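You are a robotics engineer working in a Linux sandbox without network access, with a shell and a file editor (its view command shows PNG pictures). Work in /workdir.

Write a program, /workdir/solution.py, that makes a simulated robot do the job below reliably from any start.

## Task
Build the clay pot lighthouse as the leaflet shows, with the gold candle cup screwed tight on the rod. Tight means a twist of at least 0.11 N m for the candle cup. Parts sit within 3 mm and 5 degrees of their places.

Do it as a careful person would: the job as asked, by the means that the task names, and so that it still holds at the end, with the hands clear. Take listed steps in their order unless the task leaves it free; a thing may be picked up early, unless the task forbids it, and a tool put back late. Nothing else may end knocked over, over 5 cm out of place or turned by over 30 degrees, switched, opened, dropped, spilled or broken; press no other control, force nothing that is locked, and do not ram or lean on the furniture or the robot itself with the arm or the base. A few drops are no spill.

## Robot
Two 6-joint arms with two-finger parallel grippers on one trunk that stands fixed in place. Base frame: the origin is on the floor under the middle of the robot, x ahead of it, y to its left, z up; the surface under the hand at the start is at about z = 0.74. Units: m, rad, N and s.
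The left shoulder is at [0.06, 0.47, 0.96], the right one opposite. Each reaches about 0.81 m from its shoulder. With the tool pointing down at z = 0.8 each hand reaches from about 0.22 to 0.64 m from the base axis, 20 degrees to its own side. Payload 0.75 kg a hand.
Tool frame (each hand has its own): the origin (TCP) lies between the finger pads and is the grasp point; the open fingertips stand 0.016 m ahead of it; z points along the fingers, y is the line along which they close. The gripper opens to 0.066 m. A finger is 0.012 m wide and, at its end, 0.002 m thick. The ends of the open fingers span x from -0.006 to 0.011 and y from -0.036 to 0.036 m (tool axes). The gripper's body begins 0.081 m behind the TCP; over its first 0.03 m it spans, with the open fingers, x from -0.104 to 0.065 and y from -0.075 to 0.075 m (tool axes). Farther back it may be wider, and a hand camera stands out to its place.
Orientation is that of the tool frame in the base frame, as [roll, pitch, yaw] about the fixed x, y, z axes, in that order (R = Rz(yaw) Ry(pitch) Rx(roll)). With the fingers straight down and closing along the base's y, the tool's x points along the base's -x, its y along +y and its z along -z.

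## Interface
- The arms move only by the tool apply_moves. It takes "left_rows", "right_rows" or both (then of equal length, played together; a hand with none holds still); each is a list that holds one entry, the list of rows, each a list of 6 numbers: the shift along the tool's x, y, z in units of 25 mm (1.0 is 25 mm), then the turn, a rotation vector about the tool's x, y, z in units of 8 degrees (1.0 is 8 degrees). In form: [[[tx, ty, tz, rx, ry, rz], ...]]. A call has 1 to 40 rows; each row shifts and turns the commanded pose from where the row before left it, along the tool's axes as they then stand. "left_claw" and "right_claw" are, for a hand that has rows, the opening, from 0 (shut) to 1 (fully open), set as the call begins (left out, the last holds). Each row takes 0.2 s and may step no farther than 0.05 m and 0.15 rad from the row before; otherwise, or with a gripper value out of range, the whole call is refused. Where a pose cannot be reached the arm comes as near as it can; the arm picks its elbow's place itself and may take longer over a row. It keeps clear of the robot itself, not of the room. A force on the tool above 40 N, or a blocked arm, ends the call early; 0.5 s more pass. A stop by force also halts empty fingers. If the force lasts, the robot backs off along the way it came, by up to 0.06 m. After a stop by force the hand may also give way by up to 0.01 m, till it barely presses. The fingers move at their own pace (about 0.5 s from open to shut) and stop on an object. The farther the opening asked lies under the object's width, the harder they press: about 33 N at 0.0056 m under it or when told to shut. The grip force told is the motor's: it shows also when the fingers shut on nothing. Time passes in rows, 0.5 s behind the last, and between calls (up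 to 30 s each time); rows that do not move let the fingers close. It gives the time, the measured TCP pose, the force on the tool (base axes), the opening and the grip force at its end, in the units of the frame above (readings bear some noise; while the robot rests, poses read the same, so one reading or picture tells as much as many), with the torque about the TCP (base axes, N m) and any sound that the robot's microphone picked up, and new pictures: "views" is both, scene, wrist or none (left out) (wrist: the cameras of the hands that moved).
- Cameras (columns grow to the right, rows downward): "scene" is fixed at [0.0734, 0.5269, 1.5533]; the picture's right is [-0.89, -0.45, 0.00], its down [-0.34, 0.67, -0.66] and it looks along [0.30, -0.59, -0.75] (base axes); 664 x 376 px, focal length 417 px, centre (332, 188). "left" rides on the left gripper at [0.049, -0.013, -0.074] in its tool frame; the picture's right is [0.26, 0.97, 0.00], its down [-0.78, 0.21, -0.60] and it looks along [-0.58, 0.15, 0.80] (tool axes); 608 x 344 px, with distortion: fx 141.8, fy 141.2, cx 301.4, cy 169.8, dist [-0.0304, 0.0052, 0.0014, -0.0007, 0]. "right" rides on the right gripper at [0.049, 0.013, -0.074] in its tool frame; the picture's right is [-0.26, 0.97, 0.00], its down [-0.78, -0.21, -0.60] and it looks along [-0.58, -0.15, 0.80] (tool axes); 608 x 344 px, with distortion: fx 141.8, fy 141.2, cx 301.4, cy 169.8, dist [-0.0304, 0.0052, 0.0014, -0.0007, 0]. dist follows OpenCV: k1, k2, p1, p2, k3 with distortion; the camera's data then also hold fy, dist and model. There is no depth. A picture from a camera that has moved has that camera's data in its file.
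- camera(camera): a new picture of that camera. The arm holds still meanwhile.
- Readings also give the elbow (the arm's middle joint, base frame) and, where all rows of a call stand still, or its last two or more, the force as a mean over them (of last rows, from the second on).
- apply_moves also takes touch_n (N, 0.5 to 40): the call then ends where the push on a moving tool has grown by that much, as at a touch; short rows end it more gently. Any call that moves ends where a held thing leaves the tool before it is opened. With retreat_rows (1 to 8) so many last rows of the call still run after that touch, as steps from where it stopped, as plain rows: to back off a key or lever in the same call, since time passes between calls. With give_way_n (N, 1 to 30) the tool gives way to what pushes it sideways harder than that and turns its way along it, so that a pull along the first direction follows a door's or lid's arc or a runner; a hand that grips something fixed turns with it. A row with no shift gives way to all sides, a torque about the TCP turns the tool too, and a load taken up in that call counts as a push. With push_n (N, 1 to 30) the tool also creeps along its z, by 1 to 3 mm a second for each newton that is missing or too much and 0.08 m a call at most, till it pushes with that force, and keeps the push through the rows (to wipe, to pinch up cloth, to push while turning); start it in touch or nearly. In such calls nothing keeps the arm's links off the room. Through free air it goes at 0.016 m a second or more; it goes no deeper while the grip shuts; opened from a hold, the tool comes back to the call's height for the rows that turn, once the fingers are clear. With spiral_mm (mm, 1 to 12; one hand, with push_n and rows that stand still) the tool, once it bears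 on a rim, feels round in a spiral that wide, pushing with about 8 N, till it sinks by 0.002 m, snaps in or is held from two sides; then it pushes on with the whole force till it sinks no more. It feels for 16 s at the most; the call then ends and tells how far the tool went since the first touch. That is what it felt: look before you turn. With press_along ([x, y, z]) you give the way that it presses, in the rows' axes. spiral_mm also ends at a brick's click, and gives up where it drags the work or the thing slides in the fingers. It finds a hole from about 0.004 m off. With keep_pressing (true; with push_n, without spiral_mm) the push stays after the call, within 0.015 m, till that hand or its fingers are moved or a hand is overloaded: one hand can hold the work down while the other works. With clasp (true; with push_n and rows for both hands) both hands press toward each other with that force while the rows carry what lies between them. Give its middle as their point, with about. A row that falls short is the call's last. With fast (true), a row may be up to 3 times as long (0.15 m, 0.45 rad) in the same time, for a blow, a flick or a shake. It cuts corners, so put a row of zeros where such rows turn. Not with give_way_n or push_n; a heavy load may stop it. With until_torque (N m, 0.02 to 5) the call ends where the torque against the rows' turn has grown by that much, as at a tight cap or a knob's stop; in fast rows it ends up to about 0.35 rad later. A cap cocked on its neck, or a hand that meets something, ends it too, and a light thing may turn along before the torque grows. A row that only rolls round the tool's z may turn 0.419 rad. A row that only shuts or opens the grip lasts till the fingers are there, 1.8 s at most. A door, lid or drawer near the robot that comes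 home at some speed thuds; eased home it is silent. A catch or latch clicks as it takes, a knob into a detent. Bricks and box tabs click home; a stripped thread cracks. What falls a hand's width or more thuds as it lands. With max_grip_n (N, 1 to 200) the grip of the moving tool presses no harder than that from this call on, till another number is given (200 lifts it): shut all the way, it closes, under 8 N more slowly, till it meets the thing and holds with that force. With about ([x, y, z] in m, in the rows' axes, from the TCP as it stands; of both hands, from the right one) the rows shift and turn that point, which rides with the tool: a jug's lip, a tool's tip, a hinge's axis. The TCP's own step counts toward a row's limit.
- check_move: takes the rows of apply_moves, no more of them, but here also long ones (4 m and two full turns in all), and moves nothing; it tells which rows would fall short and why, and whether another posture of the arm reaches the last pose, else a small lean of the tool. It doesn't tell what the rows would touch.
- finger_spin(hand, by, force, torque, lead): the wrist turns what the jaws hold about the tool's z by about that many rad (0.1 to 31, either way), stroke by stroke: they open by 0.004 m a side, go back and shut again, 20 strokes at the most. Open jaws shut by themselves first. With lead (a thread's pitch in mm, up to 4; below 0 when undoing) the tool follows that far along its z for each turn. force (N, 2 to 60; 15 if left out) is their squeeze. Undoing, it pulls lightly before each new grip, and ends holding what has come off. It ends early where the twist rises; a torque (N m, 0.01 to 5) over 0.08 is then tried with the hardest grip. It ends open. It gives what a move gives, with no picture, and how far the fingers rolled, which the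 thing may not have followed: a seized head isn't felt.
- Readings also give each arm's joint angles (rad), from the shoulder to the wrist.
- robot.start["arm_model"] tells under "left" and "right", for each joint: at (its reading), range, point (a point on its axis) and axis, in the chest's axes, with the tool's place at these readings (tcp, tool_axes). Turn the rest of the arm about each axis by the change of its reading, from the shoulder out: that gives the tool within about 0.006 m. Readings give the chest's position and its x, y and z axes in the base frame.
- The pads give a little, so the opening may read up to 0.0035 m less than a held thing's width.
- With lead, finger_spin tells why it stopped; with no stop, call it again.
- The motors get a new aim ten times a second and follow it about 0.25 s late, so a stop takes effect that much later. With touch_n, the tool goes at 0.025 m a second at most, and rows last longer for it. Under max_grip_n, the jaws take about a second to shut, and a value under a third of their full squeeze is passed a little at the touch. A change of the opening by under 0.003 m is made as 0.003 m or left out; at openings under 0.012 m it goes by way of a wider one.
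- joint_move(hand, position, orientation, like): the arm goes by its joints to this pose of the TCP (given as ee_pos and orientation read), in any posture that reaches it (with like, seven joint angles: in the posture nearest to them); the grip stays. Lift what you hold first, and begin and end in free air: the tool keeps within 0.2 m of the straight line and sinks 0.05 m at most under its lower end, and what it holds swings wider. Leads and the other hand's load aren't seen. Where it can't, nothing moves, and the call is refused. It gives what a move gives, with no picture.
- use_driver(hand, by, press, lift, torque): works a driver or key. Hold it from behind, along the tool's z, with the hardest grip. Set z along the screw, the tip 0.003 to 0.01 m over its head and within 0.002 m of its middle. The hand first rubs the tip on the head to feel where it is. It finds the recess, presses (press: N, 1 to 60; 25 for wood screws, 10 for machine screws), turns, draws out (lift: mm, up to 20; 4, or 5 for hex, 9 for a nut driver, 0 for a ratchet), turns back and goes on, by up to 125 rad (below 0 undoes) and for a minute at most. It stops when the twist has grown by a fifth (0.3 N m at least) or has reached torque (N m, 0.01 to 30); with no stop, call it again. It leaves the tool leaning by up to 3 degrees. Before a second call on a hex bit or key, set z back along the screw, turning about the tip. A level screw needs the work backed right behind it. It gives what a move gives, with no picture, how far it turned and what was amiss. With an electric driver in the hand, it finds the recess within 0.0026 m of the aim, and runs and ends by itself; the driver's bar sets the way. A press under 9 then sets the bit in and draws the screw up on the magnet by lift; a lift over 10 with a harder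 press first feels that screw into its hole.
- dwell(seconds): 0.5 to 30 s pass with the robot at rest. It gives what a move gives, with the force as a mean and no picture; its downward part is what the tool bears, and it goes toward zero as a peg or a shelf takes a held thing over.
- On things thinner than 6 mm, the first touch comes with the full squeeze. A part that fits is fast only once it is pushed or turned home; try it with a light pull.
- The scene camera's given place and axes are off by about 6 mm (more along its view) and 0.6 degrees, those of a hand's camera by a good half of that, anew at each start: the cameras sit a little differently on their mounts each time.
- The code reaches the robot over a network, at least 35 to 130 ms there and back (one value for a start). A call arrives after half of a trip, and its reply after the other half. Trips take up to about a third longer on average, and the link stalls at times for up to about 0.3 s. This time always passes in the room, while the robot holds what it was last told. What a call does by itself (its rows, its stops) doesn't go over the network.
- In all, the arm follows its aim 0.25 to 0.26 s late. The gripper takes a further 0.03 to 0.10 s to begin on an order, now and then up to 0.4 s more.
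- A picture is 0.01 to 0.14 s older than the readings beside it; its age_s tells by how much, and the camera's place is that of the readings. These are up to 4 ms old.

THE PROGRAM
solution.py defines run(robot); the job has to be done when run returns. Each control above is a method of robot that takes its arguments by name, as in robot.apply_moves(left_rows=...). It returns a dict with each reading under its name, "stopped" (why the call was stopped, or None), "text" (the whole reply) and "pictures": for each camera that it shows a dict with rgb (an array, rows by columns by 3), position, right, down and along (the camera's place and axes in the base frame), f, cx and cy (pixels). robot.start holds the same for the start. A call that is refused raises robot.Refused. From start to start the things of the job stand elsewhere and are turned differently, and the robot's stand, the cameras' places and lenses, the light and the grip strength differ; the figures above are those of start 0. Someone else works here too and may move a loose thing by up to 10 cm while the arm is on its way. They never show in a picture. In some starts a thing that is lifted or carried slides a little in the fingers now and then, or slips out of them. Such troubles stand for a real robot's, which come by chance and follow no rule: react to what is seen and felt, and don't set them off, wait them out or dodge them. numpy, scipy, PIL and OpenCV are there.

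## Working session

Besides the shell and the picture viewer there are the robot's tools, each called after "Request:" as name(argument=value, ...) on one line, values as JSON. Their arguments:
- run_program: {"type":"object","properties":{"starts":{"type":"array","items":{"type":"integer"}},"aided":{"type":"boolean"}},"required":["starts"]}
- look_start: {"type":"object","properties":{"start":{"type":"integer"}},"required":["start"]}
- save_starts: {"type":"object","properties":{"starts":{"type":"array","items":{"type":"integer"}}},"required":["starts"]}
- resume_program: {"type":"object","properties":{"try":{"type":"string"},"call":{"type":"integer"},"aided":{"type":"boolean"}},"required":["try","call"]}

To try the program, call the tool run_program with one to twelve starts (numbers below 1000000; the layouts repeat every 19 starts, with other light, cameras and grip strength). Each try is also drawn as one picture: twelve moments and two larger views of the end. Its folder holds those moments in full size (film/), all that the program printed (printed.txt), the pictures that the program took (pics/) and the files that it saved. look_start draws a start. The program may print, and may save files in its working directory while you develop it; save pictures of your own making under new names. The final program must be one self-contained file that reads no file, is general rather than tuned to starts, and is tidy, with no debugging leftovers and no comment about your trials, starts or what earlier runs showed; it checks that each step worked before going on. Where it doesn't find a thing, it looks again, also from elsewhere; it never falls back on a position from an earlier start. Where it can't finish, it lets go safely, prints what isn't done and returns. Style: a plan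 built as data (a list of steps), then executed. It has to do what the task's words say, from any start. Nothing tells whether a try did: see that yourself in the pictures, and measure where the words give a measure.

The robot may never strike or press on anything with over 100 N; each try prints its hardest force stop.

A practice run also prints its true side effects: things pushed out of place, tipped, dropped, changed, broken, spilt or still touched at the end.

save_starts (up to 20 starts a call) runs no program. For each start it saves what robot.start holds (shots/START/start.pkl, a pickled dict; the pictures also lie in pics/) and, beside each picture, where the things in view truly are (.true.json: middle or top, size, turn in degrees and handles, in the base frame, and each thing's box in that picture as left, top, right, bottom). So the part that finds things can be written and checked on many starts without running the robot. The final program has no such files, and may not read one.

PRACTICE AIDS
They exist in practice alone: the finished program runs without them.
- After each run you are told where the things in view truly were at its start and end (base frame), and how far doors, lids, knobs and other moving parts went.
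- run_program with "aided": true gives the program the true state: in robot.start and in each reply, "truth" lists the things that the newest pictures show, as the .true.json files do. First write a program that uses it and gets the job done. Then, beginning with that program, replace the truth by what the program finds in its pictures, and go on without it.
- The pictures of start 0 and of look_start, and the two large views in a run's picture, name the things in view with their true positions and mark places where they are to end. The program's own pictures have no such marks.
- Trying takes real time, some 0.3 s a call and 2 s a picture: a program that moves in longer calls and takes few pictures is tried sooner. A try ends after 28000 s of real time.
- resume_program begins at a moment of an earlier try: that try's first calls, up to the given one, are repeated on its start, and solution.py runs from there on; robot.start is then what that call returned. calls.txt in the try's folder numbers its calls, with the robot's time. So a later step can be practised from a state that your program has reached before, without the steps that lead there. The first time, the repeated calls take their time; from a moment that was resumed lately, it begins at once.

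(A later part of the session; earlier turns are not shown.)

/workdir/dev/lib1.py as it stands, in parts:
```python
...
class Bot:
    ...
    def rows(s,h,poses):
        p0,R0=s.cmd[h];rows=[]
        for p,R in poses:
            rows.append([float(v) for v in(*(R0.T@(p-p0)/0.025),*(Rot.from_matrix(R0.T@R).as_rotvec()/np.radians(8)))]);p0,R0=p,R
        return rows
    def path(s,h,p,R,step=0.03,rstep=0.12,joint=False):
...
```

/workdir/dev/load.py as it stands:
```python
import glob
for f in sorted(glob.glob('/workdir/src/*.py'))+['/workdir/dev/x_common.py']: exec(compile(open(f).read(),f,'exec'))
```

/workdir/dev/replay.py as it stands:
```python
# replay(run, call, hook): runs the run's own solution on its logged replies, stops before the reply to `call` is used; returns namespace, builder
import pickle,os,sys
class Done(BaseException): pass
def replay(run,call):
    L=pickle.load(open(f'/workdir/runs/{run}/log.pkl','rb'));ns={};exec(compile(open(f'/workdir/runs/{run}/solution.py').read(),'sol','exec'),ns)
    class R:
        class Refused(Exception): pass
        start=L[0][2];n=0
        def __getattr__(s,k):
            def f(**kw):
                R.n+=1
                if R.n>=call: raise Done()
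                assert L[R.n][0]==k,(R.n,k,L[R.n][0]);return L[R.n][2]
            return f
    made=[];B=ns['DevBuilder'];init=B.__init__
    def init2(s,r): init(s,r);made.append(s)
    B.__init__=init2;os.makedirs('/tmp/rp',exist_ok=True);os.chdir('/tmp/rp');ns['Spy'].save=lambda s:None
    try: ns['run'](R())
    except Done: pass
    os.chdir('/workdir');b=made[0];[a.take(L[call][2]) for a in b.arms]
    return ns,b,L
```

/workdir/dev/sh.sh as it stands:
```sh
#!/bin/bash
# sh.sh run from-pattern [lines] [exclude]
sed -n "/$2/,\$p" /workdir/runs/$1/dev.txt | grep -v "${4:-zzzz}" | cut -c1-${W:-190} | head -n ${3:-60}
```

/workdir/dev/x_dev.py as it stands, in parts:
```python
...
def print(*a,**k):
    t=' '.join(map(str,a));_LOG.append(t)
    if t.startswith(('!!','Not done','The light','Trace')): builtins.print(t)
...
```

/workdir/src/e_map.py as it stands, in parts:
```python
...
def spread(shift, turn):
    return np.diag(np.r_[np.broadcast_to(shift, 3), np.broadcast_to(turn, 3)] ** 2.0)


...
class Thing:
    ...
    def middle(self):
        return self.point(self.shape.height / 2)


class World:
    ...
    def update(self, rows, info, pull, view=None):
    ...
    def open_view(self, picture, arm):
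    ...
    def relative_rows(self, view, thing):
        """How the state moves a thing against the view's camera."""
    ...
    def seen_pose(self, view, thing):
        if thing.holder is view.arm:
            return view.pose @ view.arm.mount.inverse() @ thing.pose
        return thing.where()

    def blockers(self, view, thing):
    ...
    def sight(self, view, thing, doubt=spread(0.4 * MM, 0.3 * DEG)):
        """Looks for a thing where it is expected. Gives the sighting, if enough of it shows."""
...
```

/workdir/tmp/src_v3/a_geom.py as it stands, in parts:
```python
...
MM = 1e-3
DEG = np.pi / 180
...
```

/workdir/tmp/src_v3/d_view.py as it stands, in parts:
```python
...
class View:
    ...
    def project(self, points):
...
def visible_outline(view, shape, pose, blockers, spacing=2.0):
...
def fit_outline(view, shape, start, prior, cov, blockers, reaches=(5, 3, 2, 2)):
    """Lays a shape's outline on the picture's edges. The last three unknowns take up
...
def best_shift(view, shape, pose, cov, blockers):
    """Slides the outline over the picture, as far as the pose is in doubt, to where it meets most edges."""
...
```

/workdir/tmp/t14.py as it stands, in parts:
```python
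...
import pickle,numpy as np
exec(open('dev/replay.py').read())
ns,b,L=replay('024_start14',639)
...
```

```bash
cd /workdir; dev/sh.sh 024_start6 "== 8" 60; echo; dev/sh.sh 024_start12 "== 8" 130 trim
```

```text
== 8 put the candle in the cup @534 t=716.0
  pick candle right lean 0 turn 0 score 1.87 @534
   look 539 approach r:can+0.75 r:roo+0.93
    trim 2x [3.3 3.4 2.7] -> [0.2 0.2 0.7]
   look 543 pick r:can+0.89 r:roo+0.94
    trim 1x [1.0 0.8 0.9] -> [0.0 0.0 0.8]
   look 546 pick r:can+0.97
   look 549 check_hold r:can+1.00 r:roo+0.91
      candle vs base est [18.3 -205.2 6.0] true [17.0 -206.0 6.0] tilt 1.0/1 inhand [2.5 -0.2 26.7] [0.0 0.6 -57.3] w 0.0368
   look 554 watch l:sau+0.91 l:blu+1.00 l:cup+0.86 l:whi+0.98 l:bas+0.90 l:can+0.90 l:red+0.98
      candle vs base est [-2.0 -0.1 142.6] true [-1.0 -1.0 141.0] tilt 1.4/1 inhand [2.9 0.0 26.0] [-0.3 -0.6 -57.3] w 0.0368
   look 555 check_hold r:can+1.00 r:cup+0.81 r:sau+0.88 r:whi+0.97 r:bas+0.98 r:red+0.95 l:sau+0.93 l:blu+1.00 l:cup+0.84 l:whi+0.98 l:bas+0.92 l:can+0.90 l:red+0.98
      candle vs base est [-1.8 -0.4 142.4] true [-1.0 -1.0 141.0] tilt 1.0/1 inhand [3.1 0.0 25.5] [-0.4 -0.3 -57.3] w 0.0368
   look 557 check_hold r:can+0.97 r:cup+0.90 r:sau-0.98 r:blu+0.89 r:whi+0.94 r:bas+0.94 r:red+0.84 l:sau+0.91 l:blu+1.00 l:cup+0.84 l:whi+0.98 l:bas+0.90 l:can+0.97 l:red+0.98
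      candle vs base est [-0.2 -2.2 128.4] true [0.0 -2.0 127.0] tilt 0.7/0 inhand [3.2 0.0 25.3] [-0.9 -0.2 -57.3] w 0.0368
   look 560 check_hold r:can+1.00 r:cup- r:sau+0.92 r:blu+1.00 r:whi+0.94 r:bas+0.87 r:red+0.88 l:sau+0.89 l:blu+1.00 l:cup+0.80 l:whi+0.98 l:can+0.85 l:bas+0.91 l:red+1.00
      candle vs base est [-0.9 -2.7 114.5] true [-1.0 -3.0 113.0] tilt 0.8/1 inhand [3.3 -0.0 25.4] [-1.0 -0.3 -57.3] w 0.0368
    trim 3x [1.4 3.5 3.0] -> [0.4 -0.4 2.3]
   look 564 check_hold r:can+1.00 r:cup+0.85 r:sau-0.90 r:blu+0.90 r:whi+0.92 r:bas+0.99 r:red+0.95 l:sau+0.86 l:blu+1.00 l:cup+0.88 l:whi+1.00 l:can+0.89 l:bas+0.86 l:red+1.00
      candle vs base est [-0.2 0.7 114.7] true [0.0 1.0 114.0] tilt 1.0/1 inhand [3.1 -0.1 25.5] [-0.4 0.2 -57.3] w 0.0368
   dip True moved [0.6 -1.4 -7.5] left -0.3 @568
   look 569 check_hold r:can+0.93 r:cup+0.94 r:sau+0.60 r:blu+0.70 r:whi+0.87 r:bas+0.92 r:red+0.88 l:sau+0.84 l:blu+1.00 l:cup+0.75 l:can+0.83 l:whi+1.00 l:bas+0.90 l:red+0.98
      candle vs base est [0.1 -1.0 107.2] true [0.0 -1.0 106.0] tilt 2.0/7 inhand [3.2 0.1 25.4] [1.0 0.4 -57.3] w 0.0368
   dip True moved [0.8 0.7 -2.0] left -0.1 @573
   release candle foot 169.1 true [0.918, 0.951] @573
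   look 577 is_seated l:sau+0.91 l:blu+1.00 l:cup+0.72 l:can+0.75 l:whi+1.00 l:bas+0.89 l:red+1.00
   look 578 is_seated r:can-0.89+0.88 r:cup-0.96 r:sau-0.91+0.92 r:whi+0.94 r:bas+1.00 r:red+0.94
  seated False candle [-6.4 6.5 -0.9] tilt 0.6 upset False [1.0 0.0 104.0] 0
!! put the candle in the cup: the candle does not sit at its place @578
Could not put the candle in the cup: the candle does not sit at its place
== 8 put the candle in the cup @582 t=783.0
  pick candle right lean 5 turn -90 score 1.65 @582
   look 587 approach r:cup+0.97 r:can+0.85 r:sau+0.82 r:blu+1.00 r:whi+0.94 r:bas+0.91 r:red+0.97
    trim 2x [1.1 1.6 3.2] -> [-0.1 -0.1 0.6]
   look 591 pick r:can+0.88 r:cup+0.90 r:sau+0.62 r:blu+0.95 r:whi+0.97 r:bas+0.93 r:red+1.00
    trim 3x [1.3 2.4 2.2] -> [0.4 -0.9 -0.9]
   look 596 pick r:can+0.92
    trim 2x [0.5 -1.0 -0.9] -> [0.6 0.4 -0.8]
   look 602 check_hold r:can+0.97 r:cup+0.92 r:sau+0.66 r:blu+1.00 r:whi+0.94 r:bas+0.91 r:red+1.00
      candle vs base est [-0.7 -0.5 141.6] true [0.0 0.0 143.0] tilt 1.4/1 inhand [1.6 -0.5 29.0] [-5.1 2.0 -57.0] w 0.0367
   look 607 watch l:sau+0.72 l:cup+0.72 l:blu+1.00 l:whi+0.98 l:bas+0.90 l:can+0.97 l:red+0.95
      candle vs base est [-0.9 -1.2 139.0] true [-1.0 -2.0 139.0] tilt 1.3/2 inhand [1.9 -0.6 28.4] [-6.0 2.9 -56.9] w 0.0367
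   look 608 check_hold r:can+1.00 r:cup+0.89 r:sau-0.95 r:blu+0.84 r:whi+0.88 r:bas+0.97 r:red+0.95 l:sau+0.70 l:cup+0.78 l:blu+1.00 l:whi+0.98 l:bas+0.91 l:can+0.97 l:red+0.95
      candle vs base est [-0.7 -2.2 138.9] true [-1.0 -2.0 139.0] tilt 1.8/2 inhand [2.5 -0.5 28.0] [-6.6 2.7 -56.9] w 0.0367
   look 610 check_hold r:can+0.98 r:cup+0.87 r:sau-0.97 r:blu+0.93 r:whi+0.92 r:bas+0.96 r:red+0.95 l:sau+0.70 l:cup+0.75 l:blu+1.00 l:whi+0.98 l:can+1.00 l:bas+0.93 l:red+0.95
      candle vs base est [-1.5 -2.9 128.3] true [-2.0 -2.0 129.0] tilt 0.3/2 inhand [2.6 -0.4 28.0] [-6.5 2.6 -56.9] w 0.0367
   look 613 check_hold r:can+1.00 r:cup+0.67 r:sau-0.97 r:blu+0.84 r:whi+0.93 r:bas+0.99 r:red+0.98 l:sau+0.73 l:cup+0.78 l:blu+1.00 l:can+0.90 l:whi+1.00 l:bas+0.88 l:red+0.93
      candle vs base est [-1.4 -2.4 115.7] true [-1.0 -2.0 117.0] tilt 1.3/2 inhand [2.6 -0.5 28.4] [-7.0 3.5 -56.8] w 0.0367
    trim 3x [2.2 2.5 0.0] -> [-0.3 0.2 0.6]
   look 617 check_hold r:can+1.00 r:cup+0.92 r:sau-0.97 r:blu+0.97 r:whi+0.93 r:bas+0.95 r:red+0.98 l:sau+0.73 l:cup+0.81 l:blu+1.00 l:can+0.70 l:whi+1.00 l:bas+0.91 l:red+0.93
      candle vs base est [0.9 -0.3 114.5] true [1.0 0.0 117.0] tilt 1.0/2 inhand [2.5 -0.5 28.4] [-7.1 3.6 -56.7] w 0.0367
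    trim 3x [-0.2 0.5 3.1] -> [-0.5 0.3 -1.0]
   look 621 check_hold r:can+1.00 r:cup+0.80 r:sau-0.98 r:blu+0.87 r:whi+0.90 r:bas+0.97 r:red+0.95 l:sau+0.69 l:cup+0.80 l:blu+1.00 l:can+0.77 l:whi+1.00 l:bas+0.90 l:red+0.91
      candle vs base est [0.8 -0.7 118.7] true [1.0 0.0 120.0] tilt 1.6/2 inhand [2.5 -0.5 28.4] [-6.1 3.3 -56.9] w 0.0367
   dip True moved [-1.6 -0.6 -12.0] left -0.9 @625
   look 626 check_hold r:can+1.00 r:cup+0.90 r:sau-0.97 r:blu+0.81 r:whi+0.93 r:bas+0.91 r:red+0.93 l:sau+0.60 l:cup+0.86 l:blu+1.00 l:whi+1.00 l:bas+0.92 l:red+0.93
      candle vs base est [-0.9 -1.4 104.8] true [0.0 0.0 107.0] tilt 0.4/2 inhand [2.6 -0.5 28.5] [-5.8 3.1 -56.9] w 0.0367
   dip True moved [0.0 0.0 0.0] left -1.6 @627
   release candle foot 168.8 true [0.918, 0.952] @627
   look 631 is_seated l:sau+0.73 l:cup+0.83 l:blu+1.00 l:can+0.95 l:whi+1.00 l:bas+0.90 l:red+0.93

== 8 put the candle in the cup @548 t=753.7
  pick candle right lean 0 turn 0 score 1.69 @548
   look 553 approach r:can+0.95 r:roo+0.88
   look 556 pick r:can+0.97 r:roo+0.80
   look 561 pick r:can+0.96
   look 564 check_hold r:can+0.90 r:roo+0.83
      candle vs base est [-7.4 -295.7 3.4] true [-9.0 -294.0 4.0] tilt 1.0/1 inhand [2.6 0.4 27.4] [-0.3 -2.2 -57.3] w 0.0371
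   look 569 watch l:sau+0.78 l:blu+1.00 l:cup+0.71 l:roo+0.66 l:whi+0.96 l:bas+0.85 l:can+0.89 l:red+1.00
      candle vs base est [-2.7 0.0 142.3] true [-1.0 0.0 142.0] tilt 3.6/1 inhand [3.3 -0.0 26.6] [-2.1 0.7 -57.3] w 0.0371
   look 570 check_hold r:can+1.00 r:cup+0.92 r:sau-0.98 r:whi+0.89 r:bas+0.94 r:red+0.98 r:roo+0.94 l:sau+0.81 l:blu+1.00 l:cup+0.73 l:roo+0.66 l:whi+1.00 l:bas+0.84 l:can+0.91 l:red+1.00
      candle vs base est [-2.4 -0.7 142.4] true [-1.0 0.0 142.0] tilt 3.9/1 inhand [3.6 -0.1 26.2] [-2.3 1.1 -57.2] w 0.0371
   look 572 check_hold r:can+1.00 r:cup+0.89 r:sau-0.92 r:blu+0.72 r:whi+0.94 r:bas+0.96 r:red+0.96 l:sau+0.82 l:blu+1.00 l:cup+0.73 l:whi+1.00 l:bas+0.87 l:can+0.77 l:red+0.98
      candle vs base est [-1.6 -1.0 128.3] true [0.0 0.0 128.0] tilt 0.6/4 inhand [3.8 -0.1 25.8] [-2.6 0.8 -57.2] w 0.0371
   look 575 check_hold r:can+1.00 r:cup+0.91 r:sau+0.93 r:blu- r:whi+0.85 r:bas+0.92 r:red+0.91 l:sau+0.82 l:blu+1.00 l:cup+0.78 l:whi+1.00 l:can+0.90 l:bas+0.89 l:red+0.96
      candle vs base est [-2.0 -2.3 117.1] true [0.0 -1.0 116.0] tilt 1.3/3 inhand [3.9 0.1 25.6] [-2.9 -0.5 -57.2] w 0.0371
   look 580 check_hold r:can+1.00 r:cup+0.95 r:sau-0.88 r:blu+0.78 r:whi+0.92 r:bas+0.94 r:red+0.98 l:sau+0.82 l:blu+1.00 l:cup+0.73 l:whi+1.00 l:can+0.83 l:bas+0.89 l:red+0.96
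      candle vs base est [0.3 0.0 117.3] true [2.0 1.0 116.0] tilt 1.6/3 inhand [4.1 0.2 25.4] [-3.3 -1.1 -57.2] w 0.0371
   dip False moved [-0.8 0.7 -8.3] left 1.4 @584
   look 589 check_hold r:can+0.97 r:cup+0.95 r:sau-0.88 r:blu+0.80 r:whi+0.94 r:bas+0.92 r:red+0.95 l:sau+0.81 l:blu+1.00 l:cup+0.80 l:whi+1.00 l:can+0.69 l:bas+0.83 l:red+0.96
      candle vs base est [-0.7 1.5 119.0] true [-1.0 2.0 118.0] tilt 2.6/9 inhand [3.9 0.2 25.0] [-2.8 -1.3 -57.2] w 0.0371
   look 594 check_hold r:can+0.99 r:cup+0.98 r:sau-0.88 r:blu+0.88 r:whi+0.94 r:bas+0.88 r:red+0.93 l:sau+0.81 l:blu+1.00 l:cup+0.78 l:whi+1.00 l:can+0.68 l:bas+0.86 l:red+0.96
      candle vs base est [0.9 0.0 118.7] true [1.0 1.0 118.0] tilt 2.5/9 inhand [4.0 0.3 24.7] [-2.5 -1.6 -57.2] w 0.0371
   dip True moved [0.4 0.5 -11.5] left -0.4 @601
   look 602 check_hold r:can+0.86 r:cup+0.77 r:sau-0.88 r:blu+0.77 r:whi+0.94 r:bas+0.92 r:red+0.98 l:sau+0.76 l:blu+1.00 l:cup+0.62 l:whi+0.98 l:bas+0.90 l:red+0.98
      candle vs base est [0.6 0.7 106.1] true [0.0 0.0 107.0] tilt 2.4/12 inhand [4.3 0.5 24.2] [-1.5 -1.4 -57.3] w 0.0371
   dip False moved [0.2 0.1 -0.1] left 1.0 @607
   release candle foot 170.0 true [0.917, 0.957] @607
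   look 611 is_seated l:sau+0.81 l:blu+1.00 l:cup+0.75 l:can-0.63 l:whi+0.92 l:bas+0.88 l:red+1.00
   look 612 is_seated r:can+0.93 r:cup+0.85 r:sau+0.94 r:whi+0.97 r:bas+0.95 r:red+1.00
  seated False candle [0.3 -0.2 2.0] tilt 0.6 upset True [0.0 0.0 107.0] 10
!! put the candle in the cup: the candle does not sit at its place @612
Could not put the candle in the cup: the candle does not sit at its place
== 8 put the candle in the cup @616 t=844.9
   look 621 watch l:blu+0.98 l:sau+0.93 l:cup+0.84 l:roo+0.83 l:whi+0.98 l:can+0.67 l:bas+0.91 l:red+0.98
   look 622 is_seated l:blu+0.98 l:sau+0.90 l:cup+0.81 l:whi+0.98 l:can-0.55 l:bas+0.91 l:red+1.00
   look 623 is_seated r:red+0.98 r:bas+0.65 r:whi+0.94 r:blu+1.00 r:sau+0.88
  seated False candle [-0.1 0.5 0.0] tilt 0.4 upset True [0.0 0.0 107.0] 10
   look 628 watch r:blu+0.98 r:sau+0.93 r:cup+0.74 r:whi+1.00 r:bas+0.90 r:can+0.97 r:red+1.00
   look 629 is_seated r:blu+1.00 r:sau+0.94 r:cup+0.75 r:whi+1.00 r:bas+0.93 r:can+1.00 r:red+1.00
   look 630 is_seated 
  seated False candle [0.1 -0.3 3.9] tilt 0.7 upset False [0.0 0.0 107.0] 10
  pick candle right lean 5 turn 0 score 1.90 @630
   look 633 approach r:tub+1.00 r:can+1.00 r:cup+0.76 r:sau+0.95 r:blu+1.00 r:whi+0.97 r:bas+0.96 r:red+0.97 r:roo+0.90
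   look 636 pick r:can+1.00 r:tub+1.00 r:cup-0.75 r:sau+0.96 r:blu+1.00 r:whi+0.95 r:bas+0.91 r:red+0.90 r:roo+0.92
   look 643 pick r:can+0.96
   look 648 check_hold r:can+1.00 r:cup+1.00 r:sau+0.86 r:blu+1.00 r:whi+1.00 r:bas+0.94 r:red+0.98 r:roo+0.89
      candle vs base est [-0.6 0.8 145.8] true [0.0 1.0 147.0] tilt 1.2/2 inhand [2.9 0.3 28.4] [-4.7 -1.7 -57.1] w 0.0371
   look 653 watch l:sau+0.79 l:blu+1.00 l:cup+0.73 l:roo+0.72 l:whi+1.00 l:bas+0.84 l:can+0.87 l:red+0.98
      candle vs base est [-1.7 -2.6 136.4] true [-1.0 -3.0 136.0] tilt 2.5/2 inhand [3.5 0.1 27.5] [-5.6 0.3 -57.0] w 0.0371
   look 654 check_hold r:can+1.00 r:cup+0.91 r:sau+0.90 r:blu+1.00 r:whi+0.97 r:bas+0.91 r:red+0.90 r:roo+0.94 l:sau+0.80 l:cup+0.73 l:blu+1.00 l:roo+0.62 l:whi+1.00 l:bas+0.90 l:can+0.78 l:
      candle vs base est [-1.6 -2.6 136.5] true [-1.0 -3.0 136.0] tilt 2.6/2 inhand [3.7 0.2 27.3] [-6.4 -0.4 -56.9] w 0.0371
   look 656 check_hold r:can+1.00 r:cup+0.83 r:sau+0.94 r:blu+1.00 r:whi+0.94 r:bas+0.94 r:red+0.93 l:sau+0.81 l:cup+0.76 l:blu+1.00 l:whi+1.00 l:bas+0.89 l:can+1.00 l:red+1.00
      candle vs base est [-1.5 -0.5 130.3] true [-1.0 -1.0 130.0] tilt 0.2/3 inhand [3.6 0.2 27.4] [-6.3 -0.4 -57.0] w 0.0371
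   look 659 check_hold r:can+1.00 r:cup+0.97 r:sau+0.95 r:blu+1.00 r:whi+0.95 r:bas+0.94 r:red+0.95 l:sau+0.81 l:cup+0.69 l:blu+1.00 l:whi+1.00 l:can+0.83 l:bas+0.88 l:red+1.00
      candle vs base est [-0.3 -1.7 118.6] true [0.0 -2.0 118.0] tilt 0.5/3 inhand [3.6 0.3 27.2] [-6.2 -1.0 -57.0] w 0.0371
   look 661 check_hold r:can+1.00 r:cup+0.91 r:sau+0.94 r:blu+1.00 r:whi+0.95 r:bas+0.89 r:red+0.95 l:sau+0.79 l:cup+0.67 l:blu+1.00 l:whi+0.98 l:can+0.78 l:bas+0.82 l:red+1.00
      candle vs base est [0.5 1.0 119.0] true [1.0 1.0 118.0] tilt 1.1/3 inhand [3.7 0.3 27.2] [-6.3 -1.1 -56.9] w 0.0371
   dip False moved [-1.3 -0.5 -11.1] left 0.4 @665
   look 668 check_hold r:can+0.86 r:cup+0.89 r:sau+0.95 r:blu+1.00 r:whi+0.95 r:bas+0.93 r:red+0.90 l:sau+0.81 l:blu+1.00 l:cup+0.72 l:whi+1.00 l:can+0.87 l:bas+0.91 l:red+0.98
      candle vs base est [-2.6 -2.3 114.9] true [-2.0 -2.0 114.0] tilt 1.7/11 inhand [3.9 0.2 26.8] [-5.6 -1.0 -57.0] w 0.0371
   look 672 check_hold r:can-0.93+0.94 r:cup+0.91 r:sau-0.96 r:blu+0.89 r:whi+0.98 r:bas+0.95 r:red+0.91 l:sau+0.81 l:blu+1.00 l:cup+0.82 l:whi+1.00 l:can+0.84 l:bas+0.91 l:red+0.98
      candle vs base est [-0.3 1.3 114.1] true [1.0 1.0 113.0] tilt 6.2/12 inhand [2.9 0.4 26.3] [-2.1 -1.3 -57.2] w 0.0371
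   look 676 check_hold r:can+1.00 r:cup+0.93 r:sau+0.97 r:blu+1.00 r:whi+0.95 r:bas+0.92 r:red+0.95 l:sau+0.81 l:blu+1.00 l:cup+0.68 l:whi+1.00 l:can+0.81 l:bas+0.92 l:red+0.98
      candle vs base est [0.3 -0.2 115.7] true [1.0 0.0 114.0] tilt 6.0/12 inhand [3.0 0.5 26.2] [-2.5 -1.8 -57.2] w 0.0371
   dip False moved [-1.1 -1.8 -7.9] left 0.3 @681
   look 685 check_hold r:can+1.00 r:cup+0.84 r:sau+0.61 r:blu+1.00 r:whi+1.00 r:bas+0.95 r:red+0.93 l:sau+0.82 l:blu+1.00 l:cup+0.73 l:whi+1.00 l:can+0.85 l:bas+0.91 l:red+0.98
      candle vs base est [0.8 -0.6 116.5] true [1.0 -2.0 115.0] tilt 6.3/10 inhand [2.9 0.5 26.4] [-2.4 -2.2 -57.2] w 0.0371
   look 691 check_hold r:can+0.99 r:cup+0.80 r:sau+0.62 r:blu+1.00 r:whi+1.00 r:bas+0.89 r:red+0.93 l:sau+0.81 l:blu+1.00 l:cup+0.76 l:whi+0.98 l:can+0.85 l:bas+0.88 l:red+0.96
      candle vs base est [0.8 0.1 116.2] true [0.0 -1.0 115.0] tilt 6.7/10 inhand [2.9 0.6 26.5] [-2.3 -2.6 -57.2] w 0.0371
   dip False moved [-1.4 -0.2 -8.3] left 0.4 @696
   look 700 check_hold r:can+0.99 r:cup+0.89 r:sau-0.97 r:blu-0.88 r:whi-0.88 r:bas-0.90+0.89 r:red+0.93 l:sau+0.80 l:blu+1.00 l:cup+0.73 l:whi+1.00 l:can+0.85 l:bas+0.90 l:red+1.00
      candle vs base est [-0.8 -0.9 115.0] true [-1.0 -1.0 114.0] tilt 6.5/8 inhand [3.1 0.6 26.6] [-2.9 -2.6 -57.2] w 0.0371
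   dip True moved [1.1 -0.2 -8.5] left -0.9 @706
   look 707 check_hold r:can+1.00 r:cup+0.95 r:sau-0.97 r:blu+1.00 r:whi+0.97 r:bas+0.95 r:red+0.93 l:sau+0.79 l:blu+1.00 l:cup+0.63 l:whi+1.00 l:bas+0.90 l:red+0.98
      candle vs base est [0.1 -0.5 106.5] true [0.0 -1.0 105.0] tilt 5.0/3 inhand [3.1 0.6 26.9] [-3.6 -2.5 -57.1] w 0.0371
   dip False moved [0.3 0.1 -1.0] left 0.9 @711
   release candle foot 168.7 true [0.918, 0.951] @711
   look 715 is_seated l:sau+0.79 l:blu+1.00 l:cup+0.69 l:can+0.64 l:whi+1.00 l:bas+0.88 l:red+0.94
   look 716 is_seated r:can+1.00 r:cup+0.74 r:sau+0.82 r:blu+1.00 r:whi+0.94 r:bas+0.95 r:red+0.95
  seated True candle [0.3 0.2 -1.4] tilt 0.5 upset False [0.0 0.0 104.0] 0
  truth red[-1.0 -1.0]z20t0 white[-1.0 0.0]z68t0 blue[-1.0 -1.0]z108t0 saucer[-1.0 0.0]z148t0 cup[0.0 0.0]z152t0 candle[0.0 0.0]z169t0 | err bas5 red5 whi5 blu5 sau5 cup5 can5 tub4 roo6
== 9 put the tube over the candle @716 t=973.1
  pick tube left lean 30 turn -50 score 1.60 @716
   look 721 approach l:tub+0.97
   look 725 pick l:tub+0.99
   look 731 pick l:tub+0.98
   look 735 check_hold l:tub+0.92
      tube vs base est [96.8 290.8 9.3] true [97.0 289.0 8.0] tilt 0.5/0 inhand [24.5 -0.2 55.1] [-28.3 0.5 -49.8] w 0.0503
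   look 740 watch r:blu+1.00 r:sau+0.96 r:cup+0.66 r:whi+1.00 r:can-1.00 r:bas+0.88 r:red+1.00 r:tub+0.98
      tube vs base est [1.5 -1.8 180.6] true [2.0 -3.0 179.0] tilt 0.3/0 inhand [24.5 -0.1 55.4] [-28.5 0.5 -49.7] w 0.0503
   look 741 check_hold l:tub+0.81 l:can+0.81 l:cup+0.68 l:sau-0.75+0.75 l:blu+1.00 l:whi+0.79 l:bas+1.00 r:blu+1.00 r:sau+0.93 r:cup+0.76 r:whi+1.00 r:can-1.00 r:bas+0.88 r:red+1.00 r:tub+0.
      tube vs base est [1.0 -2.9 180.6] true [2.0 -3.0 179.0] tilt 0.4/0 inhand [24.5 -0.2 55.3] [-28.3 0.6 -49.8] w 0.0503
   look 743 check_hold l:tub+0.88 l:cup+0.87 l:sau+0.77 l:blu+1.00 l:whi+0.82 l:bas+0.88 l:red+0.80 r:blu+1.00 r:sau+0.96 r:cup+0.86 r:whi+0.98 r:can-1.00 r:bas+0.88 r:red+1.00 r:tub+0.94
      tube vs base est [-0.3 1.9 142.2] true [0.0 1.0 141.0] tilt 0.3/1 inhand [24.5 -0.0 55.1] [-28.2 0.0 -49.9] w 0.0503
   look 746 check_hold l:tub+0.86 l:cup+0.90 l:sau+0.82 l:blu+1.00 l:whi+0.94 l:bas+0.90 l:red+0.74 r:blu+1.00 r:sau+0.96 r:cup+0.77 r:whi+0.98 r:bas+0.91 r:tub+1.00 r:red+1.00
      tube vs base est [0.5 1.1 131.3] true [1.0 0.0 131.0] tilt 0.3/0 inhand [24.5 0.0 55.1] [-28.2 0.0 -49.9] w 0.0503
   look 749 check_hold l:tub+0.85 l:cup+0.90 l:sau+0.76 l:blu+1.00 l:whi+0.87 l:bas+0.90 l:red+0.73 r:blu+1.00 r:sau+0.96 r:cup+0.70 r:whi+0.98 r:bas+0.91 r:tub+1.00 r:red+1.00
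      tube vs base est [0.3 1.2 131.2] true [1.0 0.0 131.0] tilt 0.3/0 inhand [24.5 0.0 55.1] [-28.1 0.1 -49.9] w 0.0503
   dip True moved [-2.3 1.7 -13.5] left -2.5 @752
   look 753 check_hold l:tub+0.94 l:sau+0.80 l:blu+1.00 l:whi+0.91 l:bas+0.97 l:red+0.66 r:blu+1.00 r:sau+0.96 r:cup+0.89 r:whi+1.00 r:bas+0.86 r:tub+0.86 r:red+1.00
      tube vs base est [-1.4 1.9 117.6] true [-1.0 1.0 117.0] tilt 1.0/1 inhand [24.2 -0.0 55.2] [-28.0 -0.0 -50.0] w 0.0503
   dip True moved [0.0 0.0 0.0] left -0.1 @754
   release tube foot 151.3 true [0.901, 0.962] @754
   look 758 is_seated r:blu+1.00 r:sau+0.94 r:whi+1.00 r:tub+0.97 r:bas+0.90 r:red+1.00
   look 759 is_seated l:can+1.00 l:tub+0.72 l:sau+0.89 l:blu+1.00 l:whi+0.81 l:bas+0.91 l:red+0.76
  seated True tube [0.0 0.4 0.1] tilt 0.6 upset False [0.0 0.0 101.0] 0
  truth red[-1.0 -1.0]z20t0 white[-1.0 0.0]z68t0 blue[-1.0 -1.0]z108t0 saucer[-1.0 0.0]z148t0 cup[0.0 0.0]z152t0 candle[0.0 0.0]z169t0 tube[0.0 0.0]z152t0 | err bas5 red5 whi4 blu4 sau4 cup4
== 10 put the roof on the tube @759 t=1036.3
  pick roof right lean 15 turn 0 score 1.99 @759
   look 764 approach r:roo+0.99
   look 767 pick r:roo+0.90
   look 770 pick r:roo+0.72
   look 774 check_hold r:roo+0.99
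      roof vs base est [164.4 -208.7 9.0] true [164.0 -210.0 8.0] tilt 0.1/1 inhand [12.5 0.2 44.9] [-14.8 0.2 -55.3] w 0.016
   look 779 watch l:tub+0.87 l:sau+0.83 l:blu+1.00 l:roo+0.66 l:whi+0.96 l:bas+0.86 l:red+1.00
      roof vs base est [-2.1 -1.0 180.2] true [-2.0 -3.0 180.0] tilt 0.8/1 inhand [12.6 0.2 45.3] [-15.5 0.2 -55.2] w 0.016
   look 780 check_hold r:roo+0.97 r:tub+0.61 r:sau+0.91 r:blu+1.00 r:whi+0.97 r:bas+0.92 r:red+0.97 l:tub+0.86 l:sau+0.87 l:blu+1.00 l:roo+0.65 l:whi+0.98 l:bas+0.87 l:red+0.94
      roof vs base est [-2.5 -1.4 180.2] true [-2.0 -3.0 180.0] tilt 0.4/1 inhand [12.6 0.3 44.7] [-14.8 0.0 -55.4] w 0.016
   look 782 check_hold r:roo+0.96 r:tub-0.47 r:sau+0.98 r:blu+1.00 r:whi+0.94 r:bas+0.96 r:red+0.97 l:tub+0.89 l:sau+0.86 l:blu+1.00 l:roo+0.64 l:whi+0.92 l:bas+0.86 l:red+0.92
      roof vs base est [-1.0 -0.8 170.8] true [0.0 -2.0 170.0] tilt 0.2/1 inhand [12.6 0.3 44.4] [-14.6 0.0 -55.4] w 0.016
   look 785 check_hold r:roo+0.98 r:tub+0.82 r:sau+0.96 r:blu+1.00 r:whi+0.97 r:bas+0.97 r:red+0.95 l:tub-0.60 l:sau+0.82 l:roo+0.81 l:blu+0.98 l:whi+0.94 l:bas+0.84 l:red+0.92
      roof vs base est [-1.9 -0.9 157.6] true [-1.0 -2.0 157.0] tilt 0.7/1 inhand [12.6 0.3 44.2] [-14.6 0.3 -55.4] w 0.016
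   look 788 check_hold r:roo+1.00 r:tub+0.88 r:sau+0.94 r:blu+1.00 r:whi+0.95 r:bas+0.92 r:red+0.95 l:tub+0.73 l:sau+0.84 l:roo+0.81 l:blu+0.96 l:whi+0.96 l:bas+0.88 l:red+0.96
      roof vs base est [0.1 0.7 157.2] true [1.0 0.0 157.0] tilt 0.8/0 inhand [12.7 0.3 44.2] [-14.5 0.3 -55.4] w 0.016
   dip True moved [-0.4 -2.2 -8.7] left -1.3 @790
   look 791 check_hold r:roo+0.97 r:tub+0.90 r:sau+0.94 r:blu+1.00 r:whi+0.95 r:bas+0.94 r:red+0.90 l:tub+0.89 l:sau+0.82 l:roo+0.97 l:blu+1.00 l:whi+0.96 l:bas+0.83 l:red+0.96
      roof vs base est [-0.4 -0.4 147.1] true [1.0 -2.0 147.0] tilt 2.3/1 inhand [12.7 0.1 44.5] [-15.0 1.2 -55.3] w 0.016
   look 793 check_hold r:roo+0.98 r:tub+0.92 r:sau+0.96 r:blu+1.00 r:whi+0.95 r:bas+0.95 r:red+0.95 l:tub+0.85 l:sau+0.82 l:roo+1.00 l:blu+1.00 l:whi+0.94 l:bas+0.82 l:red+0.98
      roof vs base est [-0.7 1.6 147.1] true [0.0 0.0 147.0] tilt 2.6/1 inhand [12.7 0.0 44.7] [-15.2 1.9 -55.2] w 0.016
   release roof foot 205.8 true [0.956, 0.999] @793
```

```bash
cd /workdir; python3 dev/see.py 024_start6 578 r candle 4; cat dev/events.py dev/shadow.py dev/sh2.sh
```

```text
# events.py runs... : replays each run's own solution and stores the estimator's events in tmp/ev/<run>.pkl
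import pickle,os,sys,numpy as np
class Done(BaseException): pass
os.makedirs('/workdir/tmp/ev',exist_ok=True)
for run in sys.argv[1:]:
    L=pickle.load(open(f'/workdir/runs/{run}/log.pkl','rb'));ns={};exec(compile(open(f'/workdir/runs/{run}/solution.py').read(),'sol','exec'),ns)
    class R:
        class Refused(Exception): pass
        start=L[0][2];n=0
        def __getattr__(s,k):
            def f(**kw):
                R.n+=1
                if R.n>=len(L) or L[R.n][0]!=k: raise Done()
                return L[R.n][2]
            return f
    E=[];B=ns['DevBuilder'];made=[];depth=[1];init=B.__init__
    def init2(s,r): init(s,r);made.append(s)
    B.__init__=init2
    def wrap(owner,name,conv):
        real=owner[name] if isinstance(owner,dict) else getattr(owner,name)
        def f(*a,**k):
            top=depth[0]==0;n0=R.n
            if top: e=dict(op=name,caller=sys._getframe(1).f_code.co_name,args=conv(*a,**k))
            depth[0]+=1
            try: return real(*a,**k)
            finally:
                depth[0]-=1
                if top:
                    b=made[0];e.update(call=R.n,q=[(x.q,x.width) for x in b.arms],T=dict(b.driver.robot.T),pics={})
                    for i in range(n0+1,min(R.n+1,len(L))): e['pics'].update({n:{k:(np.asarray(x,'u1') if k=='rgb' else x) for k,x in p.items()} for n,p in (L[i][2].get('pictures') or {}).items()})
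                    E.append(e)
        if isinstance(owner,dict): owner[name]=f
        else: setattr(owner,name,f)
    W=ns['World']
    wrap(B,'look',lambda s,arms,things=None:([a.name for a in arms],things and [t.name for t in things]))
    wrap(B,'check_seat' if hasattr(B,'check_seat') else 'is_seated',lambda s,fit,*a:(fit.part,fit.seat,[getattr(x,'name',x) for x in a]))
    wrap(W,'put',lambda s,t,p,cov,holder=None:(t.name,cov,holder and holder.name))
    wrap(W,'loosen',lambda s,ts,sh,tu=0.:([t.name for t in ts],sh,tu))
    wrap(W,'lay',lambda s,t,p,d:(t.name,p.p-t.where().p,d))
    hasattr(W,'forget') and wrap(W,'forget',lambda s,t:(t.name,))
    wrap(ns,'refind',lambda w,v,t,*a:(v.arm.name,t.name,a))
    sv=B.survey
    def survey(s):
        n=R.n;depth[0]=1;sv(s);depth[0]=0
        if R.n>n:
            if E: raise Done()
            E.append(dict(op='state',state=pickle.loads(pickle.dumps(s.dump())),q=[(x.q,x.width) for x in s.arms],start={k:v for k,v in L[0][2].items() if k!='pictures'}))
    B.survey=survey
    os.makedirs('/tmp/rp',exist_ok=True);os.chdir('/tmp/rp');ns['Spy'].save=lambda s:None;ns['builtins']=type('x',(),{'print':staticmethod(lambda *a:None)})
    try: ns['run'](R())
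    except Done: pass
    pickle.dump(E,open(f'/workdir/tmp/ev/{run}.pkl','wb'));print(run,len(E),R.n,len(L),flush=True)
# shadow.py run,run.. [patch] : runs src's estimator over stored events
exec(open('/workdir/dev/load.py').read())
import sys
exec(sys.argv[2] if len(sys.argv)>2 else '')
VERB=len(sys.argv)>3
f=lambda v:'['+' '.join('%.1f'%x for x in v)+']'
errs={};rej=Counter();tot=Counter();seats=[]
_acc=World.accept
def acc(s,v,t,g):
    ok=_acc(s,v,t,g);tot[t.name]+=1;rej[t.name]+=not ok
    if VERB and g: NOTES.append(f"{v.arm.name[0]}:{t.name[:3]}{'+' if ok else '-'}{g.support:.2f}")
    return ok
World.accept=acc
for run in sys.argv[1].split(','):
    E=pickle.load(open(f'/workdir/tmp/ev/{run}.pkl','rb'));st=E[0]['state'];start=dict(E[0]['start']);pic=dict(position=[0,0,0],right=[1,0,0],down=[0,1,0],along=[0,0,1])
    start['pictures']={'left':pic,'right':pic};b=Builder(type('R',(),{'start':start})());W=b.world;P=lambda p:None if p is None else Pose(*p);W.cov=st['cov'];W.board=P(st['board'])
    for a,(fl,m,*_),(q,w) in zip(b.arms,st['arms'],E[0]['q']): a.flaws,a.mount,a.q=fl,P(m),q;W.postures[a.name]=q
    for n,(p,h,bu,u) in st['things'].items(): W.things[n].pose=P(p)
    A={a.name:a for a in b.arms};TH=W.things;FITS={(s[2].part,s[2].seat):s[2] for s in PLAN if len(s)>2};last=None;out=[]
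    b.watch=lambda *a:None
    for e in E[1:]:
        for a,(q,w) in zip(b.arms,e['q']): a.q,a.width=q,w
        b.driver.pictures=lambda arms:e['pics'];x=e['args'];T=e['T'];NOTES=[]
        def err(t): return ((t.middle()-W.base.middle())-(np.array(T[t.name]['centre'])-T['base']['centre']))*1e3
        try:
            if e['op']=='look':
                b.look([A[n] for n in x[0]],x[1] and [TH[n] for n in x[1] if TH[n].pose])
                for t in W.known():
                    if t.holder and len(x[0])==2 and distances(t.middle(),W.base.pose.p)<.008 and t is not W.base:
                        errs.setdefault(t.name,[]).append(err(t))
                        if VERB: print(e['call'],t.name,f(err(t)),' '.join(NOTES))
            elif e['op'] in('check_seat','is_seated'):
                fit=min((v for k,v in FITS.items() if k[0]==x[0]),key=lambda v:abs(v.seat-x[1]));t=TH[x[0]]
                side=max(b.arms,key=lambda a:distances(a.true_pose().p,W.base.pose.p))
                r='' if b.is_seated(fit,side) else 'HALT'+'u'*t.upset
                if t.pose is None: W.put(t,upright(W.base.point(fit.seat*MM)),spread(2*MM,2*DEG))
                seats.append(err(t));out.append(f"{t.name[:3]}{f(err(t))}{angle(t.pose.axis,UP)/DEG:.0f}{r}")
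                if VERB: print(e['call'],'SEAT',out[-1],' '.join(NOTES))
            elif e['op']=='put': W.put(TH[x[0]],TH[x[0]].where(),x[1],A.get(x[2]));last=x[2] or last
            elif e['op']=='loosen': W.loosen([TH[n] for n in x[0]],*x[1:])
            elif e['op']=='lay': W.lay(TH[x[0]],upright(TH[x[0]].where().p+x[1]),x[2])
            elif e['op']=='forget': TH[x[0]].holder=None;TH[x[0]].upset=True;TH[x[0]].pose=upright(np.array(T[x[0]]['centre'])-UP*TH[x[0]].shape.height/2)
            elif e['op']=='refind': refind(W,b.views[x[0]],TH[x[1]],*x[2]) if not W.on_tower(TH[x[1]],TH[x[1]].where()) else 0
        except Halt as h: out.append(f'({h})')
    print(run,' '.join(out),flush=True)
for n,v in errs.items():
    v=np.array(v);l=np.linalg.norm(v[:,:2],axis=1);print('%-7s n%3d lateral rms %.2f max %.1f  z %.1f±%.1f'%(n,len(v),np.sqrt((l**2).mean()),l.max(),v[:,2].mean(),v[:,2].std()),end=' |\n')
v=np.vstack(list(errs.values()));s=np.array(seats);print('ALL held rms %.3f  seats rms %.3f z %.2f'%(np.sqrt((v[:,:2]**2).sum(1).mean()),np.sqrt((s[:,:2]**2).sum(1).mean()),np.sqrt((s[:,2]**2).mean())),'rejected',' '.join(f'{n[:3]}{rej[n]}/{tot[n]}' for n in tot))
#!/bin/bash
# sh2.sh patch : shadow on two halves in parallel
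cd /workdir; export OMP_NUM_THREADS=1
python3 dev/shadow.py ${A:-023_start2,023_start3,022_start7,022_start2} "$1" > tmp/o1.txt 2>&1 & python3 dev/shadow.py ${B:-023_start4,023_start7,022_start3,022_start4} "$1" > tmp/o2.txt 2>&1; wait; cat tmp/o1.txt tmp/o2.txt | grep "${G:-.}"
```

View /workdir/tmp/see.png

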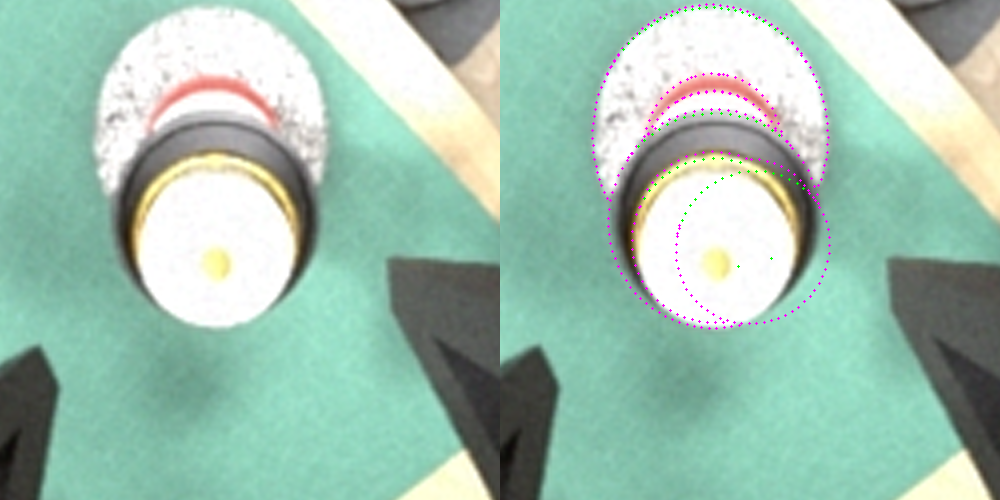

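```bash
cd /workdir; cat > tmp/t6.py <<'E'
import sys;sys.path.insert(0,'dev')
import pickle,numpy as np
exec(open('dev/replay.py').read())
ns,b,L=replay('024_start6',578)
globals().update(ns);del print
W=b.world;t=W.things['candle'];arm=b.arms[1]
v=W.open_view(L[578][2]['pictures']['right'],arm)
pose=W.seen_pose(v,t);rows=W.relative_rows(v,t);cov=rows@W.cov@rows.T+spread(.4*MM,.3*DEG)
print(np.sqrt(np.diag(cov))*1e3, (t.pose.p-W.base.pose.p)*1e3)
bl=W.blockers(v,t)
st=best_shift(v,t.shape,pose,cov,bl);print('shift',(st.p-pose.p)*1e3)
for s0 in (st,pose):
    s=fit_outline(v,t.shape,s0,pose,2*cov,bl);print((s.pose.p-pose.p)*1e3,s.support,s.detail)
for n in ('cup','saucer','white','red','base'):
    x=W.things[n];s=W.sight(v,x);print(n,s and ((s.pose.p-x.pose.p)*1e3,s.support,s.detail))
import cv2
im=cv2.resize(v.raw[:,:,::-1].astype('u1'),None,fx=5,fy=5,interpolation=cv2.INTER_CUBIC)
for n,c in (('candle',(0,0,255)),('cup',(255,0,0)),('saucer',(0,160,0))):
    x=W.things[n];p=v.project(visible_outline(v,x.shape,x.pose,W.blockers(v,x),2)[0])
    for a in p: cv2.circle(im,tuple(int(k) for k in (a+.5)*5),1,c,-1)
c=((v.project(t.middle()[None])[0]+.5)*5).astype(int);cv2.imwrite('tmp/see.png',im[max(c[1]-300,0):c[1]+250,c[0]-300:c[0]+300])
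E
OMP_NUM_THREADS=1 timeout 550 python3 tmp/t6.py
```

```text
[ 1.731  1.641  0.808 12.307 12.319 14.661] [ -7.714   8.233 167.427]
shift [ 6.644 -6.281 -0.531]
[ 8.055 -6.364  2.229] 0.8939393939393939 0.6769386868051505
[ 1.093 -3.697 -1.038] 0.3508771929824561 0.27035838371243365
cup (array([0.925, 1.355, 2.452]), np.float64(0.9743589743589743), np.float64(0.5295158882220543))
saucer (array([ 0.777,  1.461, -0.527]), np.float64(0.8636363636363636), np.float64(0.5858495432917292))
white (array([ 0.35 ,  1.223, -0.036]), np.float64(0.9666666666666667), np.float64(0.8424665826668775))
red (array([0.85 , 2.078, 0.419]), np.float64(0.9333333333333333), np.float64(0.7673436589303871))
base (array([0.534, 2.306, 0.277]), np.float64(0.9875), np.float64(0.7687588199186827))
```

View /workdir/tmp/see.png

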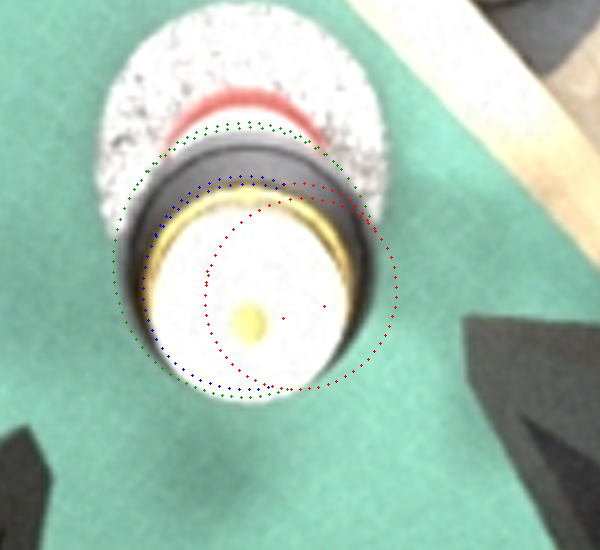

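```bash
cd /workdir; export OMP_NUM_THREADS=1; cp -r src tmp/src_v4; (python3 dev/events.py 024_start0 024_start1 024_start5 024_start6 024_start8 024_start9 > tmp/e1.txt 2>&1 &  python3 dev/events.py 024_start10 024_start11 024_start12 024_start13 024_start14 024_start15 > tmp/e2.txt 2>&1; wait); cat tmp/e1.txt tmp/e2.txt; du -sh tmp/ev; df -h /workdir | tail -1
```

```text
024_start0 180 730 731
024_start1 181 707 708
024_start5 149 632 633
024_start6 182 729 730
024_start8 169 686 687
024_start9 184 758 759
024_start10 163 709 710
024_start11 168 689 690
024_start12 195 802 803
024_start13 175 713 714
024_start14 204 721 722
024_start15 175 785 786
2.4G	tmp/ev
/dev/vda        252G   11G   71G  14% /
```

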